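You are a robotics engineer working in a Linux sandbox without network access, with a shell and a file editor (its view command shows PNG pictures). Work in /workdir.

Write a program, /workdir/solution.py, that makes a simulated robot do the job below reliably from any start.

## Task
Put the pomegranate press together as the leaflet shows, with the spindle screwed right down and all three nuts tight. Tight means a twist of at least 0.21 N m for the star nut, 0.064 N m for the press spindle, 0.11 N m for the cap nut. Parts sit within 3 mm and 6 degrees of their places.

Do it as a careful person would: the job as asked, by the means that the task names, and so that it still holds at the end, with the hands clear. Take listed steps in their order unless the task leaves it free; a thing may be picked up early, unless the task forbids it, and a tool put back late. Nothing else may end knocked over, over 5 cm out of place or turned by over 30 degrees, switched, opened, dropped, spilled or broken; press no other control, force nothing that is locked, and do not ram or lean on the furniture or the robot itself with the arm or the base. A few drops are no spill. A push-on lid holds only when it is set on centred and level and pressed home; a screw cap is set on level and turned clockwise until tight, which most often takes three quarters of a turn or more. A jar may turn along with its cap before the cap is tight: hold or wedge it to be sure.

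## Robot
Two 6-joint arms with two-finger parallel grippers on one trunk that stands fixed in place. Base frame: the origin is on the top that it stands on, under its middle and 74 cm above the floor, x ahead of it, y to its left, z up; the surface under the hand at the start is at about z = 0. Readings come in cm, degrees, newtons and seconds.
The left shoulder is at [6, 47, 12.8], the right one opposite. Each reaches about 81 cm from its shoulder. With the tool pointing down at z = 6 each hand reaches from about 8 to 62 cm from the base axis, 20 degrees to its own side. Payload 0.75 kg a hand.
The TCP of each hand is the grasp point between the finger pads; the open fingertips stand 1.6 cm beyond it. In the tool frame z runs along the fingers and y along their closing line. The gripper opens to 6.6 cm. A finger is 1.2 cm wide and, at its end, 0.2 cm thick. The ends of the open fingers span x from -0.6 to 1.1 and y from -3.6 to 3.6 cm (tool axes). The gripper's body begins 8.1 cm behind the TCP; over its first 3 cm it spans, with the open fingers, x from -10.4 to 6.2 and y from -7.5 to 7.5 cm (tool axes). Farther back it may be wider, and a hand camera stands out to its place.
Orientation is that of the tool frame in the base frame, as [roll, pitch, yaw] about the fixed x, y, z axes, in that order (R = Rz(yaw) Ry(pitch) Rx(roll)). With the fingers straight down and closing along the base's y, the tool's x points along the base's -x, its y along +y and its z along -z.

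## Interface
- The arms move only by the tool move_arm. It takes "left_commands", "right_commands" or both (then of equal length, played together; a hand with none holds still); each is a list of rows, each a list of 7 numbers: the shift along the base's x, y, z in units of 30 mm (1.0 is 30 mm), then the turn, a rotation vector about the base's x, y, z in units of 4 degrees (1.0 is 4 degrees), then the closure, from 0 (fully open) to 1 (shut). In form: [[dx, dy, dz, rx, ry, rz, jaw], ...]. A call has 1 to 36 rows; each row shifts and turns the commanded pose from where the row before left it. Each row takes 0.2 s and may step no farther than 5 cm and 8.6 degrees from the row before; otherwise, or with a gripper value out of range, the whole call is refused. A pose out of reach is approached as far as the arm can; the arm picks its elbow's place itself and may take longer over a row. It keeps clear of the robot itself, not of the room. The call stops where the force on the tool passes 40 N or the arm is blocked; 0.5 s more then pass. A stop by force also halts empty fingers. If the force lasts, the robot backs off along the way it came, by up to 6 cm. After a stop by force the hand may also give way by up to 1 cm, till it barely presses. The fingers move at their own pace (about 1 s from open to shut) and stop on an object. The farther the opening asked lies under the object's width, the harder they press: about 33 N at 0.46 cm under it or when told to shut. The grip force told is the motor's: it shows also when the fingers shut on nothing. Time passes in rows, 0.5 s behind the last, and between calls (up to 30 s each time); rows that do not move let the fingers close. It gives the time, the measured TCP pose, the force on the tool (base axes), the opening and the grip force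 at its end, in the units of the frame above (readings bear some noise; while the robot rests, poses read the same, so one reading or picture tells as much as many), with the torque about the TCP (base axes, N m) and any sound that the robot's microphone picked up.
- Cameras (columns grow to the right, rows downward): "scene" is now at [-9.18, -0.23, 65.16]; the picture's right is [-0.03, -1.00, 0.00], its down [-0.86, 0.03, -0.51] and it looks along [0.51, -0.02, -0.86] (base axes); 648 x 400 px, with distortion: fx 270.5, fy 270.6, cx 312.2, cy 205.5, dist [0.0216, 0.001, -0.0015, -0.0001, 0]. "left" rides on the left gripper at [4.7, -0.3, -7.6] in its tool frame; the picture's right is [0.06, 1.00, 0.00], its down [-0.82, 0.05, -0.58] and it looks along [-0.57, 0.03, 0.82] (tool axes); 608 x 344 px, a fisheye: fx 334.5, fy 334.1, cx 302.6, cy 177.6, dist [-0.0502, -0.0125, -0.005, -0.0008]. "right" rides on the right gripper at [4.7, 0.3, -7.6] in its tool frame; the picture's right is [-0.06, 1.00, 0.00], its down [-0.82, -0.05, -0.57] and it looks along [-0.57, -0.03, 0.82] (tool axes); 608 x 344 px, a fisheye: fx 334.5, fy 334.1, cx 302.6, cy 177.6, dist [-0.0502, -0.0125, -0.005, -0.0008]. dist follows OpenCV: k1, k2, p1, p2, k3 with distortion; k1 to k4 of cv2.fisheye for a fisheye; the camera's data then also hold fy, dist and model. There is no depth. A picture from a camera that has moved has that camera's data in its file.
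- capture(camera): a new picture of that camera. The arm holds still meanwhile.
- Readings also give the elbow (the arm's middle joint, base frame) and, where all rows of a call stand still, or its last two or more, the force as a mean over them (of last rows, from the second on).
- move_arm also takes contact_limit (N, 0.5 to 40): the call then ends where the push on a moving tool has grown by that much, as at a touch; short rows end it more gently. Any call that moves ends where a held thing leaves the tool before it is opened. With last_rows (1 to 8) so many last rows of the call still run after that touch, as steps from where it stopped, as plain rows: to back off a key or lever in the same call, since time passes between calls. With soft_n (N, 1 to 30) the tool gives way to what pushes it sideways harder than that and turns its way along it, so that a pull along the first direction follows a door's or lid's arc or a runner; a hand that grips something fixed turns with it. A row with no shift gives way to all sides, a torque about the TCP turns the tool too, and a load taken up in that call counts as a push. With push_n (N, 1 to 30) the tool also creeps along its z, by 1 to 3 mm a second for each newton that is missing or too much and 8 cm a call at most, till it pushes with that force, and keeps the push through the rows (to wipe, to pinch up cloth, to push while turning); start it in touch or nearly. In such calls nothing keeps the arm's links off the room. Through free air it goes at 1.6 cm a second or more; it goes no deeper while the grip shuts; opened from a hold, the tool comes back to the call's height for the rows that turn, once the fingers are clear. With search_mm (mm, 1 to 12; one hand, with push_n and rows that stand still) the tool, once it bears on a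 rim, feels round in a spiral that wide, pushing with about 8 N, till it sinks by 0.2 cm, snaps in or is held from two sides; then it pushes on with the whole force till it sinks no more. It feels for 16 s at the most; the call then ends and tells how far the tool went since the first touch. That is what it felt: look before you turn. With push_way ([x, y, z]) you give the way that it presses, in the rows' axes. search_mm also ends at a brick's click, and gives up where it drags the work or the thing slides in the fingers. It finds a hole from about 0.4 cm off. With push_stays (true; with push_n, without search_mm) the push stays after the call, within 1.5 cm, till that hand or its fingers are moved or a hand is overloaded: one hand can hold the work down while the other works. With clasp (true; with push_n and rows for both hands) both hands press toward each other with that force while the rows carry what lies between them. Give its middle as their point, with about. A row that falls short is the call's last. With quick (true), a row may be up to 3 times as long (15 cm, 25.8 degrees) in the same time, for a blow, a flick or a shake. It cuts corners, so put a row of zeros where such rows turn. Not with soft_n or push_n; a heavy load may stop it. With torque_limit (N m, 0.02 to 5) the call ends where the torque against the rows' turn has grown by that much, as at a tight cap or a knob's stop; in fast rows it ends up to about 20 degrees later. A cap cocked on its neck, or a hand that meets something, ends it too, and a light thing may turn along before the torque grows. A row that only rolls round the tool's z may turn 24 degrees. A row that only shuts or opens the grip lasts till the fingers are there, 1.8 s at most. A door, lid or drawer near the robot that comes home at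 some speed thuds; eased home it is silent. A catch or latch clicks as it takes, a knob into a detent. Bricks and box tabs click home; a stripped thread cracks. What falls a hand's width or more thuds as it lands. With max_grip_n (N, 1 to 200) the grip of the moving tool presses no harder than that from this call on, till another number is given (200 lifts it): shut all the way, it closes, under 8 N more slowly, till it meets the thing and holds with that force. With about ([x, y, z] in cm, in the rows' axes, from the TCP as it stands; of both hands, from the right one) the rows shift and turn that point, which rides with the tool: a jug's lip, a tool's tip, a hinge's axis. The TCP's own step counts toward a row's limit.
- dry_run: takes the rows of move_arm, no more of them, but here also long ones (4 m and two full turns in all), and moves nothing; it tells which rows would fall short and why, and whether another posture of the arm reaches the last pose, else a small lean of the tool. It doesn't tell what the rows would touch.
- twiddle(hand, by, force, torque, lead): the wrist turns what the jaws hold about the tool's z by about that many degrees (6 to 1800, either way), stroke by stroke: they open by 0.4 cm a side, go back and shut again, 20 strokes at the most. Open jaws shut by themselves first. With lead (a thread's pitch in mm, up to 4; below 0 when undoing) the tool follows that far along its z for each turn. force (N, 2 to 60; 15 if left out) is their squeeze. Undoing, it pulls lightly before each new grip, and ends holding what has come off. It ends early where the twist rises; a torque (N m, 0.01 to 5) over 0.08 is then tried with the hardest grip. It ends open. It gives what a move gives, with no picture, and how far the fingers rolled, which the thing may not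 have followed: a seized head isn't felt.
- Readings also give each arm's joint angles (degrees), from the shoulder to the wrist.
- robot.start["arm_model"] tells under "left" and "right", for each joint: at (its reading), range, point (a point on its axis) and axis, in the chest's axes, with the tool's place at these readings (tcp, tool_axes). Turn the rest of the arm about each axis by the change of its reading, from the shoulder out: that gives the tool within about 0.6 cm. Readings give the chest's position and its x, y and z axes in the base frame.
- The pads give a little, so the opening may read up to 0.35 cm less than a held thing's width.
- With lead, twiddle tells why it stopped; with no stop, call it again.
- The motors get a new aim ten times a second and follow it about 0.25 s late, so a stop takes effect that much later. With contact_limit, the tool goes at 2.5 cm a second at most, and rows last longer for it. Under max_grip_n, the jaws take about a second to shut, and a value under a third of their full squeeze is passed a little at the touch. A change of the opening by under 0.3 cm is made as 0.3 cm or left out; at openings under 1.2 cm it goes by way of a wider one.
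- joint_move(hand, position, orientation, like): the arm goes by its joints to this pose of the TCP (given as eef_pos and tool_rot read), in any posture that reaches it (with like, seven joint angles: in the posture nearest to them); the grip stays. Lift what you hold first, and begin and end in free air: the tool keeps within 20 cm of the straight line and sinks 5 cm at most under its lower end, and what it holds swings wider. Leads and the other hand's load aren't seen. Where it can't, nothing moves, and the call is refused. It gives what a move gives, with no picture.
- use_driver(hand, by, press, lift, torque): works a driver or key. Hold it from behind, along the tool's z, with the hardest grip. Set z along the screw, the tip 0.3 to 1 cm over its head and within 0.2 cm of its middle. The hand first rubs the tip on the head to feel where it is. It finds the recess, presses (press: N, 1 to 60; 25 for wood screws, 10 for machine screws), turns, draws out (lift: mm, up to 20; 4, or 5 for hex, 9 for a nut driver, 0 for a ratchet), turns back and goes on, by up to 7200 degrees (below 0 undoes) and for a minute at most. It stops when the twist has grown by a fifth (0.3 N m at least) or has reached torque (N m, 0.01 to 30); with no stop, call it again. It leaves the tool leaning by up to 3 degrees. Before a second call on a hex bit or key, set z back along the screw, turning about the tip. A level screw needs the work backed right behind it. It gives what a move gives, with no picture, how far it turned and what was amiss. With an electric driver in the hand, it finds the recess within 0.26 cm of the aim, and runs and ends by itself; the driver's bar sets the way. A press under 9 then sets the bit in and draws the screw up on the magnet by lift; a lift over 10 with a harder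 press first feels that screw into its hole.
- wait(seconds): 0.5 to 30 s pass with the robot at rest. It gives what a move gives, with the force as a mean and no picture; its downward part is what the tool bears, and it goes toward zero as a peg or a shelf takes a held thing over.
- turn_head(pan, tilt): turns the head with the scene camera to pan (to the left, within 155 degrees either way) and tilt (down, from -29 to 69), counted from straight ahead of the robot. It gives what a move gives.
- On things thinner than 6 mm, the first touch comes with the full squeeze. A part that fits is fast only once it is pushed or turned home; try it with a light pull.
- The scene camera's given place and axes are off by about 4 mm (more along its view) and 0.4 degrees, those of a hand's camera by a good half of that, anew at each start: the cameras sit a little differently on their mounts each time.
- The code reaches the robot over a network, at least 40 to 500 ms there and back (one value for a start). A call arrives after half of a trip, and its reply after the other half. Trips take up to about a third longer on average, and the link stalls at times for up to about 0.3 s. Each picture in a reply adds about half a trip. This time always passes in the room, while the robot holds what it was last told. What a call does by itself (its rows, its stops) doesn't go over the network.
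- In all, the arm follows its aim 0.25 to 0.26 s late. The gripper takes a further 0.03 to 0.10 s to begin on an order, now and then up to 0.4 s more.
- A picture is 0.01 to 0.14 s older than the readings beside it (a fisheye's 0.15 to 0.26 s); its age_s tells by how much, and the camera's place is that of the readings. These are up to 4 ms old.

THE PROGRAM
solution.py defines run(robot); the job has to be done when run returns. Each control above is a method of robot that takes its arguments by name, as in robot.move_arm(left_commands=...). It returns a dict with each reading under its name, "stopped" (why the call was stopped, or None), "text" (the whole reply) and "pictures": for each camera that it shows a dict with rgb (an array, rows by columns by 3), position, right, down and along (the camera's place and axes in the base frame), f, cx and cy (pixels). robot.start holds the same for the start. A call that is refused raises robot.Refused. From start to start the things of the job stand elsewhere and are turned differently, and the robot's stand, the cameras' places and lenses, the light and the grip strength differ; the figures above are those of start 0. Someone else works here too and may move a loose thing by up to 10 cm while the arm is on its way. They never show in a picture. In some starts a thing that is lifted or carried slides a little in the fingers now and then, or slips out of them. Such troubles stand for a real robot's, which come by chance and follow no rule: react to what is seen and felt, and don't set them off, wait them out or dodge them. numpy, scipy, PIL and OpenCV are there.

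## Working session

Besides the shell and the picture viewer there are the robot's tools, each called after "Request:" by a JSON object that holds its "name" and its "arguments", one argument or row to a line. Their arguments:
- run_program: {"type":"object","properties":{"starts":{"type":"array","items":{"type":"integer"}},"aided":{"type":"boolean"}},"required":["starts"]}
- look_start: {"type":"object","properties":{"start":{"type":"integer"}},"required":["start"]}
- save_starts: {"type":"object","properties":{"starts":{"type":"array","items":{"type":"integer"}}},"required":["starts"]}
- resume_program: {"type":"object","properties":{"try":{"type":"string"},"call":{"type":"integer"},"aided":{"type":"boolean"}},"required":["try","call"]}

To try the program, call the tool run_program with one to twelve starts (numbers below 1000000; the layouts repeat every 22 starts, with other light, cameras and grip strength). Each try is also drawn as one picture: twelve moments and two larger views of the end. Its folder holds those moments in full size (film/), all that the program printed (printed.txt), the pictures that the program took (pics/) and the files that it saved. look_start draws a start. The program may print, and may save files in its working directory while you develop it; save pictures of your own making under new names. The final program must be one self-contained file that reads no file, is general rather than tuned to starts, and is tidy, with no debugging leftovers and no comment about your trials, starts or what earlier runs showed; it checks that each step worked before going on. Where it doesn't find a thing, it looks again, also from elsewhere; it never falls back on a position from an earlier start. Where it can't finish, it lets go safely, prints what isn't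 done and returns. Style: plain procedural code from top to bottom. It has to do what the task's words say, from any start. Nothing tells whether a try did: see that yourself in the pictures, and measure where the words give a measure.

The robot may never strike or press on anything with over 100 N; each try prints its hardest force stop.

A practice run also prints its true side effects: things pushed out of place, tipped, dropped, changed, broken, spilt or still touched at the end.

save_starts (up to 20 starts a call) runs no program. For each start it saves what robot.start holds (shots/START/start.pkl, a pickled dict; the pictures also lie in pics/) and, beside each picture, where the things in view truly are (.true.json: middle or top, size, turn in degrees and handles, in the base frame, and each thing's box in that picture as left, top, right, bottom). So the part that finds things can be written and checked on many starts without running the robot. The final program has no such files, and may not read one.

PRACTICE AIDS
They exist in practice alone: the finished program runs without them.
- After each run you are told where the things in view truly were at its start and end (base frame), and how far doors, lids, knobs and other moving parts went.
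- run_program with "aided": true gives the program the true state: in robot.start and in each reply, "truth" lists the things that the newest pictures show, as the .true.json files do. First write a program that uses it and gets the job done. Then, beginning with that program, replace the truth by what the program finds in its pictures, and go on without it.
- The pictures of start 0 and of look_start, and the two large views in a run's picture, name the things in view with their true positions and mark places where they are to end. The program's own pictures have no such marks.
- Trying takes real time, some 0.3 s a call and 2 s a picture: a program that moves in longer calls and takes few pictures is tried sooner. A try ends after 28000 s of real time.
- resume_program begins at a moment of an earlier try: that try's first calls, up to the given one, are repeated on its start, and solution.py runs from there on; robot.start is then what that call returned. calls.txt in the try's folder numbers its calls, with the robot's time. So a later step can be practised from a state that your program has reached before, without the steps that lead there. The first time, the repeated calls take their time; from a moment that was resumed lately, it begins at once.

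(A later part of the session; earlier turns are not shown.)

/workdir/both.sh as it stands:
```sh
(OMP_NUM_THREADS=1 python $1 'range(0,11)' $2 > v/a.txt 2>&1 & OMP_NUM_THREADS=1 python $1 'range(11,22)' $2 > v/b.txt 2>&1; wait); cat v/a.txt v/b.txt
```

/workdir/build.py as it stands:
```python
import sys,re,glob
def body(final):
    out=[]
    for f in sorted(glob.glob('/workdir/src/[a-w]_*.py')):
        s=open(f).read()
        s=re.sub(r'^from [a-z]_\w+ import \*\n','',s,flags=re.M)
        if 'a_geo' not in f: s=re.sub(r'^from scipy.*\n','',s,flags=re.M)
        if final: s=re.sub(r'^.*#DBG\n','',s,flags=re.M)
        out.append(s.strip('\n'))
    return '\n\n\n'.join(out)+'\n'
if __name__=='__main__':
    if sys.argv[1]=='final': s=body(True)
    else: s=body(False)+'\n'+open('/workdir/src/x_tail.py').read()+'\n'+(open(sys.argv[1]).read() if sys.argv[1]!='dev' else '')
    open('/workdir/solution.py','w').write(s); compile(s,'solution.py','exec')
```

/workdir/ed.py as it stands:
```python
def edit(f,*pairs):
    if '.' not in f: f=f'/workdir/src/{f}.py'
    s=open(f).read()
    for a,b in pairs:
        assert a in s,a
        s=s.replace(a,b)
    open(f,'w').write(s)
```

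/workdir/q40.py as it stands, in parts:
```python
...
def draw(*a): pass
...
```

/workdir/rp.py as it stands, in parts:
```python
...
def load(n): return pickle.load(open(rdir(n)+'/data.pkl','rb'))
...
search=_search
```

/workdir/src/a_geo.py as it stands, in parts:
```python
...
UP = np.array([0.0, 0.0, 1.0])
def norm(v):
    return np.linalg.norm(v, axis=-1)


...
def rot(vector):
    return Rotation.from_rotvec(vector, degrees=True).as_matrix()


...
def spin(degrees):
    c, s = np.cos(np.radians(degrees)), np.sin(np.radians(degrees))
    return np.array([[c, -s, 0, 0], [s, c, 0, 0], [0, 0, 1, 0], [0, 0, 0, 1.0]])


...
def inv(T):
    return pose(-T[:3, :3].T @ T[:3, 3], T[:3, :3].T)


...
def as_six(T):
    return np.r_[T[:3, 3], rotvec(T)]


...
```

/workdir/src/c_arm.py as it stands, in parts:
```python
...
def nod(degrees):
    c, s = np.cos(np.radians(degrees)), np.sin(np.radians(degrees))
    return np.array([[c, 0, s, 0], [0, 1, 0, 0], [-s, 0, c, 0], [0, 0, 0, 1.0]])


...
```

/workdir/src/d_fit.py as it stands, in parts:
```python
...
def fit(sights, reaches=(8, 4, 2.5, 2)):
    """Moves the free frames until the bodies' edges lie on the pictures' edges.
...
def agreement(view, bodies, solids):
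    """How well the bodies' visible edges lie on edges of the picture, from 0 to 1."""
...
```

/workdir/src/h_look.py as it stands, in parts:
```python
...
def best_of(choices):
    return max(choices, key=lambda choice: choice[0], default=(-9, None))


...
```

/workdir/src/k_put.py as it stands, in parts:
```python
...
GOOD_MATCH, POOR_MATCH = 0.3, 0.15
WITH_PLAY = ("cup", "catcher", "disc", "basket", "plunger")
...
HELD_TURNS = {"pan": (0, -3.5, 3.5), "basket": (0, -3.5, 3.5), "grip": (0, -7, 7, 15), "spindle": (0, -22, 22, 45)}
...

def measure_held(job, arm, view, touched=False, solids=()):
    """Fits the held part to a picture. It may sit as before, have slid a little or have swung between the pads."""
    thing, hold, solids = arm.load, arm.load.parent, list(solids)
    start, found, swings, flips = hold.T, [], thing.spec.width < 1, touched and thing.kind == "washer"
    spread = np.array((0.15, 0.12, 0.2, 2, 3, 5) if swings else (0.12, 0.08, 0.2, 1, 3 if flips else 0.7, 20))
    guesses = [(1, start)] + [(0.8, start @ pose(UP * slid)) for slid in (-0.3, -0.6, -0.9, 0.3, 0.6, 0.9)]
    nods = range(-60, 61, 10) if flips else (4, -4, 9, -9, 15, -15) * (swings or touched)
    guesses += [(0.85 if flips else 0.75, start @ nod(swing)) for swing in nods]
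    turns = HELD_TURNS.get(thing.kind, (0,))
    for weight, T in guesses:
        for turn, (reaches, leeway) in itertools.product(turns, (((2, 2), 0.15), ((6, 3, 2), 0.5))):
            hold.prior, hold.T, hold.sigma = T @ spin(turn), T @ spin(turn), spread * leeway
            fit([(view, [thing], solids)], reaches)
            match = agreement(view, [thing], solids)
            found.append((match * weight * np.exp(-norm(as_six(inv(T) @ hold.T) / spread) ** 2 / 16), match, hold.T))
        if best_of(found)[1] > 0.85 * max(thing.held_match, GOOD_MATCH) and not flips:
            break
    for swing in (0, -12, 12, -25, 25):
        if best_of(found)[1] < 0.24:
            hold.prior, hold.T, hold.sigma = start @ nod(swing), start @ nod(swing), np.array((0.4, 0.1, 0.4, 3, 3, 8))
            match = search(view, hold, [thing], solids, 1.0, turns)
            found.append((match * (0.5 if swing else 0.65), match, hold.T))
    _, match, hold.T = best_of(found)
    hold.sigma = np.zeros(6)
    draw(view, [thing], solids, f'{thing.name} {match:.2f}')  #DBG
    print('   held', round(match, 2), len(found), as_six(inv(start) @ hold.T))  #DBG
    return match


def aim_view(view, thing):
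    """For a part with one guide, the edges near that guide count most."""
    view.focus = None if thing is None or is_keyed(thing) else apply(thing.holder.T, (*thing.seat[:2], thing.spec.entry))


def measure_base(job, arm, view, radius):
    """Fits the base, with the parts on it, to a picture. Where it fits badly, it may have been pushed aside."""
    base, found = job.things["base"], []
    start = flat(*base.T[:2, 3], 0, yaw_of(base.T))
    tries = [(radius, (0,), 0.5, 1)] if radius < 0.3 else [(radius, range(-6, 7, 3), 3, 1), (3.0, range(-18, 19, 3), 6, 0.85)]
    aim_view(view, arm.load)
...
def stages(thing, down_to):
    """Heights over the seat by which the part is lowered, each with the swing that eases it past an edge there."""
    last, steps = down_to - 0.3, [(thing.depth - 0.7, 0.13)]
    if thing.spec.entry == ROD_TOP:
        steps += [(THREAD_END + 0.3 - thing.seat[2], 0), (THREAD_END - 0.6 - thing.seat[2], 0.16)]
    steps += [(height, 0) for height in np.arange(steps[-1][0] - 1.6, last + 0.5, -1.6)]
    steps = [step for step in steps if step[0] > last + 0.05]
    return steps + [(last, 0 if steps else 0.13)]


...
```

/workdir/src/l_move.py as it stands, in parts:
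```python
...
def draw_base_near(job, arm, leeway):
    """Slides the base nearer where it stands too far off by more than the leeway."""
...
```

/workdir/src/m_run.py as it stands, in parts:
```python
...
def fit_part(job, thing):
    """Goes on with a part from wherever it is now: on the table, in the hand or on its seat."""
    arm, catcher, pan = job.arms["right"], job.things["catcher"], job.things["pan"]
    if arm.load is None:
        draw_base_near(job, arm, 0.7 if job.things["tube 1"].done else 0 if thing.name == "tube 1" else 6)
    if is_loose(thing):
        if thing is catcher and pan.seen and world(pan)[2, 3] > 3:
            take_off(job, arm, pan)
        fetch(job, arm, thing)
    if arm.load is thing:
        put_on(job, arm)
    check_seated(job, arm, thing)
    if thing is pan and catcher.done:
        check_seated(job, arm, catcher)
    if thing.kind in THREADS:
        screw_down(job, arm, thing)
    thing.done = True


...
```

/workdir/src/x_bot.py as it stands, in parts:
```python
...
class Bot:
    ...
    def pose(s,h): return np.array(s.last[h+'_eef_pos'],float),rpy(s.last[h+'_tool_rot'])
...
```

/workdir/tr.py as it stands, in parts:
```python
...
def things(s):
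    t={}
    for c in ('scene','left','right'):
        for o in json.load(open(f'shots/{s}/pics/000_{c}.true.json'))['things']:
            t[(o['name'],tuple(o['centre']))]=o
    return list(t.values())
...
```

```bash
cd /workdir && cat > v/e.py <<'EOF'
from ed import edit
s=open('src/k_put.py').read()
a=s.index('def measure_held'); b=s.index('def aim_view')
new='''def measure_held(job, arm, view, touched=False, solids=()):
    """Fits the held part to a picture. It may sit as before, or have drooped, slid or swung between the pads."""
    thing, hold, solids = arm.load, arm.load.parent, list(solids)
    start, found, thin, flips = hold.T, [], thing.spec.width < 1, touched and thing.kind == "washer"
    spread = np.array((0.15, 0.12, 0.2, 2, 3, 5) if thin else (0.12, 0.08, 0.2, 1, 3 if flips else 0.7, 20))
    turns = HELD_TURNS.get(thing.kind, (0,))

    def weigh(weight, T, turns):
        for turn, (reaches, leeway) in itertools.product(turns, (((2, 2), 0.15), ((6, 3, 2), 0.5))):
            hold.prior, hold.T, hold.sigma = T @ spin(turn), T @ spin(turn), spread * leeway
            fit([(view, [thing], solids)], reaches)
            match = agreement(view, [thing], solids)
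            found.append((match * weight * np.exp(-norm(as_six(inv(T) @ hold.T) / spread) ** 2 / 16), match, hold.T))

    droops = np.array([2.5, 5] * thin) * -np.sign(thing.T[1, 3])
    nods = range(-60, 61, 10) if flips else (4, -4, 9, -9, 15, -15) * (thin or touched)
    guesses = [(1, start)] + [(0.95, start @ pose(R=rot((droop, 0, 0)))) for droop in droops]
    guesses += [(0.8, start @ pose(UP * slid)) for slid in (-0.3, -0.6, -0.9, 0.3, 0.6, 0.9)]
    guesses += [(0.85 if flips else 0.75, start @ nod(swing)) for swing in nods]
    for weight, T in guesses:
        weigh(weight, T, turns)
        if best_of(found)[1] > 0.85 * max(thing.held_match, GOOD_MATCH) and not flips:
            break
    for swing in (0, -12, 12, -25, 25):
        if best_of(found)[1] < 0.24:
            hold.prior, hold.T, hold.sigma = start @ nod(swing), start @ nod(swing), np.array((0.4, 0.1, 0.4, 3, 3, 8))
            match = search(view, hold, [thing], solids, 1.0, turns)
            found.append((match * (0.5 if swing else 0.65), match, hold.T))
    worth, match, T = best_of(found)
    for turn in (-9, -6, -3, 3, 6, 9) * (thing.kind == "pan"):
        weigh(0.96 * worth / max(match, 0.01), T @ thing.T @ spin(turn) @ inv(thing.T), (0,))
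    _, match, hold.T = best_of(found)
    hold.sigma = np.zeros(6)
    draw(view, [thing], solids, f'{thing.name} {match:.2f}')  #DBG
    print('   held', round(match, 2), len(found), as_six(inv(start) @ hold.T))  #DBG
    return match


'''
open('src/k_put.py','w').write(s[:a]+new+s[b:])
edit('k_put',('last, steps = down_to - 0.3, [','last, steps = down_to - (0.12 if thing.kind in WITH_PLAY else 0.3), ['))
edit('m_run',('''        draw_base_near(job, arm, 0.7 if job.things["tube 1"].done else 0 if thing.name == "tube 1" else 6)''','''        draw_base_near(job, arm, 0.7 if job.things["plunger"].done else 0 if pan.done else 6)'''))
EOF
PYTHONPATH=/workdir python v/e.py && python build.py dev && head -30 rp.py && (python q40.py 'slice(None)' pan > v/p1.txt 2>&1 & python q40.py 'slice(None)' basket > v/p2.txt 2>&1; wait; cat v/p1.txt v/p2.txt); nproc
```

```text
import sys,pickle,glob
exec(open('/workdir/build.py').read().split("if __name__")[0])
exec(body(False)); exec(open('/workdir/src/x_tail.py').read())
def rdir(n): return glob.glob(f'/workdir/runs/{n:03d}_*' if isinstance(n,int) else f'/workdir/runs/{n[0]:03d}_start{n[1]}')[0]
def load(n): return pickle.load(open(rdir(n)+'/data.pkl','rb'))
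def state(n,name): return thaw(open(rdir(n)+f'/state_{name}.pkl','rb').read())
def shot(n,i):
    "job (as it was when the picture was taken), view and record of a recorded picture"
    s=pickle.load(open(rdir(n)+f'/shots/{i:03d}.pkl','rb')); p=s['pic']; p['rgb']=cv2.imdecode(p['rgb'],1); job=thaw(s['job'])
    job.robot=Record(capture=lambda camera:{'pictures':{camera:p}},truth=s['truth'],known=truth_things(s['truth']))
    v=make_view(p,frame(shifted(camera_pose(p),job.head_shift))) if s['cam']=='scene' else hand_view(job,job.arms[s['cam']])
    return job,v,s
from mt import mont
def over(view,bodies,solids=(),sc=1.5,crop=False,tag=''):
    im=cv2.resize((255*(view.rgb[:,:,::-1]/255.)**.75).astype(np.uint8),None,fx=sc,fy=sc,interpolation=cv2.INTER_CUBIC); P=[]
    for b in bodies:
        e=visible_edges(view,b,list(bodies)+list(solids))
        if not len(e.index): continue
        find_edges(e,2); w=edge_errors(e,1.0)[2]; P.append((e.pixels+.5)*sc-.5)
        for p,ww in zip(P[-1],w): cv2.circle(im,tuple(np.round(p*16).astype(int)),16,(0,255,0) if ww>.15 else (255,0,255),-1,cv2.LINE_AA,4)
    if crop and P:
        P=np.vstack(P); a=np.maximum(P.min(0)-25,0).astype(int); b=(P.max(0)+25).astype(int); im=im[a[1]:b[1],a[0]:b[0]]
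    im=im[::-1,::-1].copy() if view.lens.fisheye else im
    cv2.putText(im,str(tag),(4,16),0,.6,(0,255,255),1); return im
def dimfit(sights,P,Sg,reaches=(4,3,2,2,1.5)):
    "bodies with .make(P) are rebuilt; frames with sigma are free"
    keys=list(Sg); P0=dict(P); free=[]
    for view,bodies,_ in sights:
        for f in chain(view.camera)+[g for b in bodies for g in chain(b)]:
            if f.sigma.any() and not any(f is g for g in free): free.append(f)
(30, 132) 0.38 0.4 [-0.22 -0.2   0.12 -0.44 -0.8 ] 1 1s
(30, 134) 0.31 0.3 [ 0.32 -0.22  0.25 -0.04  1.56] 1 1s
46 rms [0.1  0.11 0.12 0.53 0.77]
(30, 132) 0.46 0.43 [-0.15  0.05  0.05 -0.76 64.85] 1 1s
(30, 133) 0.49 0.5 [ -0.3   -0.03   0.15   0.3  -88.81] 0 1s
(30, 134) 0.42 0.43 [ -0.05  -0.26   0.17   0.22 -52.05] 0 1s
(30, 135) 0.45 0.5 [ 0.24 -0.13  0.11  0.29 29.41] 0 1s
(30, 136) 0.46 0.48 [ -0.38   0.21   0.06   0.24 -77.92] 1 1s
(30, 138) 0.44 0.45 [ 0.11 -0.25  0.09  0.16 16.48] 0 1s
(30, 139) 0.42 0.39 [  0.08   0.18   0.08   0.52 -85.98] 0 1s
(30, 140) 0.43 0.42 [ -0.12   0.13   0.06   0.22 -36.44] 0 1s
(30, 141) 0.34 0.36 [  0.08  -0.09  -0.1   -0.19 -38.03] 1 1s
(30, 142) 0.45 0.5 [ 0.18  0.08  0.1   0.43 52.63] 0 1s
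(30, 144) 0.44 0.52 [ -0.12  -0.23   0.15   0.32 -49.67] 0 1s
(32, 163) 0.46 0.49 [ -0.14   0.11  -0.06  -0.55 -40.83] 1 1s
(32, 165) 0.47 0.45 [-0.13  0.24  0.17 -0.52 65.79] 1 1s
(32, 166) 0.43 0.44 [ -0.    -0.08   0.12   0.14 -50.16] 0 1s
(32, 167) 0.32 0.33 [ -0.16  -0.01  -0.05  -1.71 -29.96] 2 1s
(32, 168) 0.44 0.44 [ -0.08   0.02   0.1    0.14 -77.45] 0 1s
(32, 169) 0.43 0.41 [ 0.19 -0.02  0.08  0.43 18.39] 0 1s
(32, 170) 0.47 0.48 [ 0.43  0.04  0.02  0.17 72.26] 0 1s
(32, 171) 0.46 0.47 [ 0.13 -0.22  0.13  0.4  -8.93] 0 1s
(32, 172) 0.45 0.45 [-0.29  0.19  0.12  0.21 85.45] 0 1s
(32, 173) 0.44 0.48 [ -0.13  -0.22   0.11   0.22 -21.45] 0 1s
(32, 174) 0.4 0.42 [ 0.19 -0.15  0.01  0.15 63.58] 0 1s
(32, 175) 0.46 0.49 [ 0.31  0.03  0.11  0.14 66.49] 0 1s
(34, 198) 0.39 0.36 [ 0.1   0.04  0.1   0.3  64.37] 0 1s
(34, 199) 0.47 0.46 [ -0.03  -0.02   0.07   0.42 -87.86] 0 1s
(34, 201) 0.49 0.53 [ 0.05  0.04  0.1   0.2  27.11] 0 1s
(34, 203) 0.44 0.5 [-0.02  0.06  0.1   0.27 -3.75] 0 1s
(34, 205) 0.47 0.45 [  0.     0.05   0.17   0.23 -86.97] 0 1s
(34, 210) 0.5 0.5 [  0.07  -0.     0.03   0.15 -50.8 ] 0 1s
(34, 211) 0.37 0.42 [  0.01  -0.02   0.09   0.1  -26.79] 2 1s
(34, 213) 0.39 0.36 [-0.04  0.04  0.05  0.45 -6.89] 0 1s
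(34, 214) 0.5 0.51 [ 0.14 -0.03  0.09  0.4  73.6 ] 0 1s
(34, 218) 0.39 0.43 [-0.03 -0.05  0.22 -0.39 64.85] 1 1s
(37, 219) 0.46 0.46 [ 0.18  0.09  0.12  0.09 64.27] 0 1s
(37, 220) 0.39 0.38 [ 0.05  0.04  0.12  0.25 66.22] 0 1s
(37, 221) 0.47 0.52 [-0.09  0.    0.09  0.32 89.52] 0 1s
(37, 222) 0.46 0.48 [  0.06   0.     0.01   0.37 -52.71] 0 1s
(37, 223) 0.45 0.44 [ 0.07 -0.06 -0.01  0.04 25.5 ] 0 1s
(37, 224) 0.5 0.52 [ -0.03   0.14   0.12   0.09 -79.47] 0 1s
(37, 226) 0.48 0.48 [ 0.01  0.07  0.02  0.4  11.81] 0 1s
(37, 227) 0.49 0.51 [  0.07   0.19   0.09   0.22 -88.93] 0 1s
(37, 228) 0.51 0.55 [ -0.03  -0.04   0.07   0.22 -35.51] 0 1s
(37, 229) 0.36 0.47 [ -0.     0.08   0.    -0.11 -36.95] 1 1s
(37, 230) 0.53 0.53 [-0.05  0.12  0.16  0.26 54.5 ] 0 1s
46 rms [ 0.15  0.12  0.1   0.4  56.67]
2
```

```bash
cd /workdir && time sh both.sh ghost.py
```

```text
0 21 1398 ['pan -9 l1.58(0.2 ', 'plunger -9 l2.0(1.6 ', 'spindle -9 r2.09(1.1 ', 'grip -9 r1.52(5.6 ']
1 25 1342 ['pan -0.58 l1.74(0.2 ', 'disc -9 l2.41(5.4 ', 'washer 1 0.27 r-9(1.6 ']
2 12 1257 ['grip -9 r1.43(5.6 ']
3 11 1235 ['plunger -9 l2.0(1.6 ']
4 12 1232 ['pan -9 l1.64(0.2 ']
5 23 1319 ['pan -0.6 l1.65(0.2 ', 'spindle 0.09 r2.04(1.1 ', 'grip -9 r1.74(5.6 ']
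6 12 1273 ['pan -9 l1.68(0.2 ']
7 12 1310 ['disc -9 l2.41(5.4 ', 'DRAG', 'grip -9 r1.4(5.6 ']
8 14 1359 ['disc -9 l2.41(5.4 ', 'basket -9 l3.0(0.2 ', 'plunger -9 l2.0(1.6 ']
9 11 1221 ['spindle -9 r2.23(1.1 ']
10 13 1318 ['pan -9 l1.69(0.2 ', 'disc -9 l2.41(5.4 ']
11 15 1283 ['pan -9 l1.69(0.2 ', 'grip -9 r1.43(5.6 ']
12 19 1377 ['pan -9 l1.7(0.2 ', 'DRAG', 'spindle -9 r2.1(1.1 ', 'grip -9 r1.43(5.6 ']
13 23 1463 ['pan -9 l1.72(0.2 ', 'disc -9 l2.41(5.4 ', 'DRAG', 'plunger -9 l2.0(1.6 ', 'spindle -9 r2.15(2.6 ']
14 22 1341 ['pan -0.79 l1.69(0.2 ', 'spindle 0.14 r2.29(1.1 ', 'grip -9 r1.63(5.6 ']
15 17 1443 ['pan -9 l1.66(0.2 ', 'disc -9 l2.41(5.4 ', 'DRAG', 'plunger -9 l2.0(1.6 ', 'cap -9 r1.43(2.2 ']
16 26 1448 ['pan -9 l1.7(0.2 ', 'disc -9 l2.41(5.4 ', 'DRAG', 'plunger -9 l2.0(1.6 ', 'spindle -9 r0.36(1.1 ']
17 13 1319 ['pan -0.58 l1.69(0.2 ', 'disc -9 l2.41(5.4 ']
18 14 1379 ['pan -9 l1.69(0.2 ', 'disc -9 l2.41(5.4 ', 'DRAG', 'grip -9 r1.42(5.6 ']
19 12 1322 ['pan -9 l1.68(0.2 ', 'disc -9 l2.41(5.4 ']
20 21 1417 ['pan -9 l1.67(0.2 ', 'disc -9 l2.41(5.4 ', 'DRAG', 'spindle -9 r2.17(2.6 ']
21 14 1288 ['disc -9 l2.41(5.4 ', 'cap -9 r1.12(2.2 ']
real	3m19.975s
user	6m3.589s
sys	0m0.832s
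```

```bash
cd /workdir && mv src src_new && cp -r old/src_037 src && python ghost.py '[16]'; rm -rf src && mv src_new src; for d in runs/03[0247]_start*; do s=${d##*start}; if [ $((s%22)) -eq 16 ]; then echo $d; grep -E "dragged|handover|^  grasp|^Trouble" $d/log.txt | tr '\n' ';' ; echo; fi; done
```

```text
16 28 1445 ['pan -9 l1.7(0.2 ', 'disc -9 l2.41(5.4 ', 'plunger -9 l2.0(1.6 ', 'DRAG', 'spindle -9 r0.36(1.1 ']
runs/032_start170
  grasp 3.0;Trouble: the cup is not where it was seen.;  grasp 3.0;  grasp 2.38;  grasp -0.81;  handover left 1.6 (0.24, array([14.5, -1.5]));  grasp -9;  handover left 2.41 (5.44, array([14.5, -1.5]));  grasp 2.37;  grasp -9;  handover left 1.99 (1.6, array([14.5, -1.5]));  dragged -6.8 [-3. -5.  0.] [ 35.78  -6.56 -93.35] [ 32.96 -10.86 -85.86] 0.32 [ 33.36 -10.56 -81.82] -0.8986275578887231;  grasp 2.55;  grasp 2.84;  grasp 3.0;  grasp 2.0;  grasp 2.0;  grasp 2.97;  grasp 2.97;  grasp -9;  handover right 0.22 (1.13, array([ 33.5, -31.5]));  grasp 2.67;  grasp 2.8;
runs/034_start214
  grasp 3.0;  grasp 2.38;  grasp -0.8;  handover left 1.61 (0.24, array([14.5, -1.5]));  grasp -9;  handover left 2.41 (5.44, array([14.5, -1.5]));  grasp 2.43;  grasp -9;  handover left 2.0 (1.6, array([14.5, -1.5]));  dragged -6.8 [-2. -5.  0.] [ 35.75  -6.42 -93.54] [ 33.47 -10.67 -90.29] 0.37 [ 33.82 -10.42 -86.32] -0.21471119230032087;  grasp 2.55;  grasp 2.84;  grasp 3.0;  grasp 1.99;  grasp 1.99;  grasp 2.97;  grasp 2.97;  grasp -9;  handover right 0.09 (1.13, array([ 34.17, -34.  ]));  grasp 2.41;  grasp 2.8;
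```

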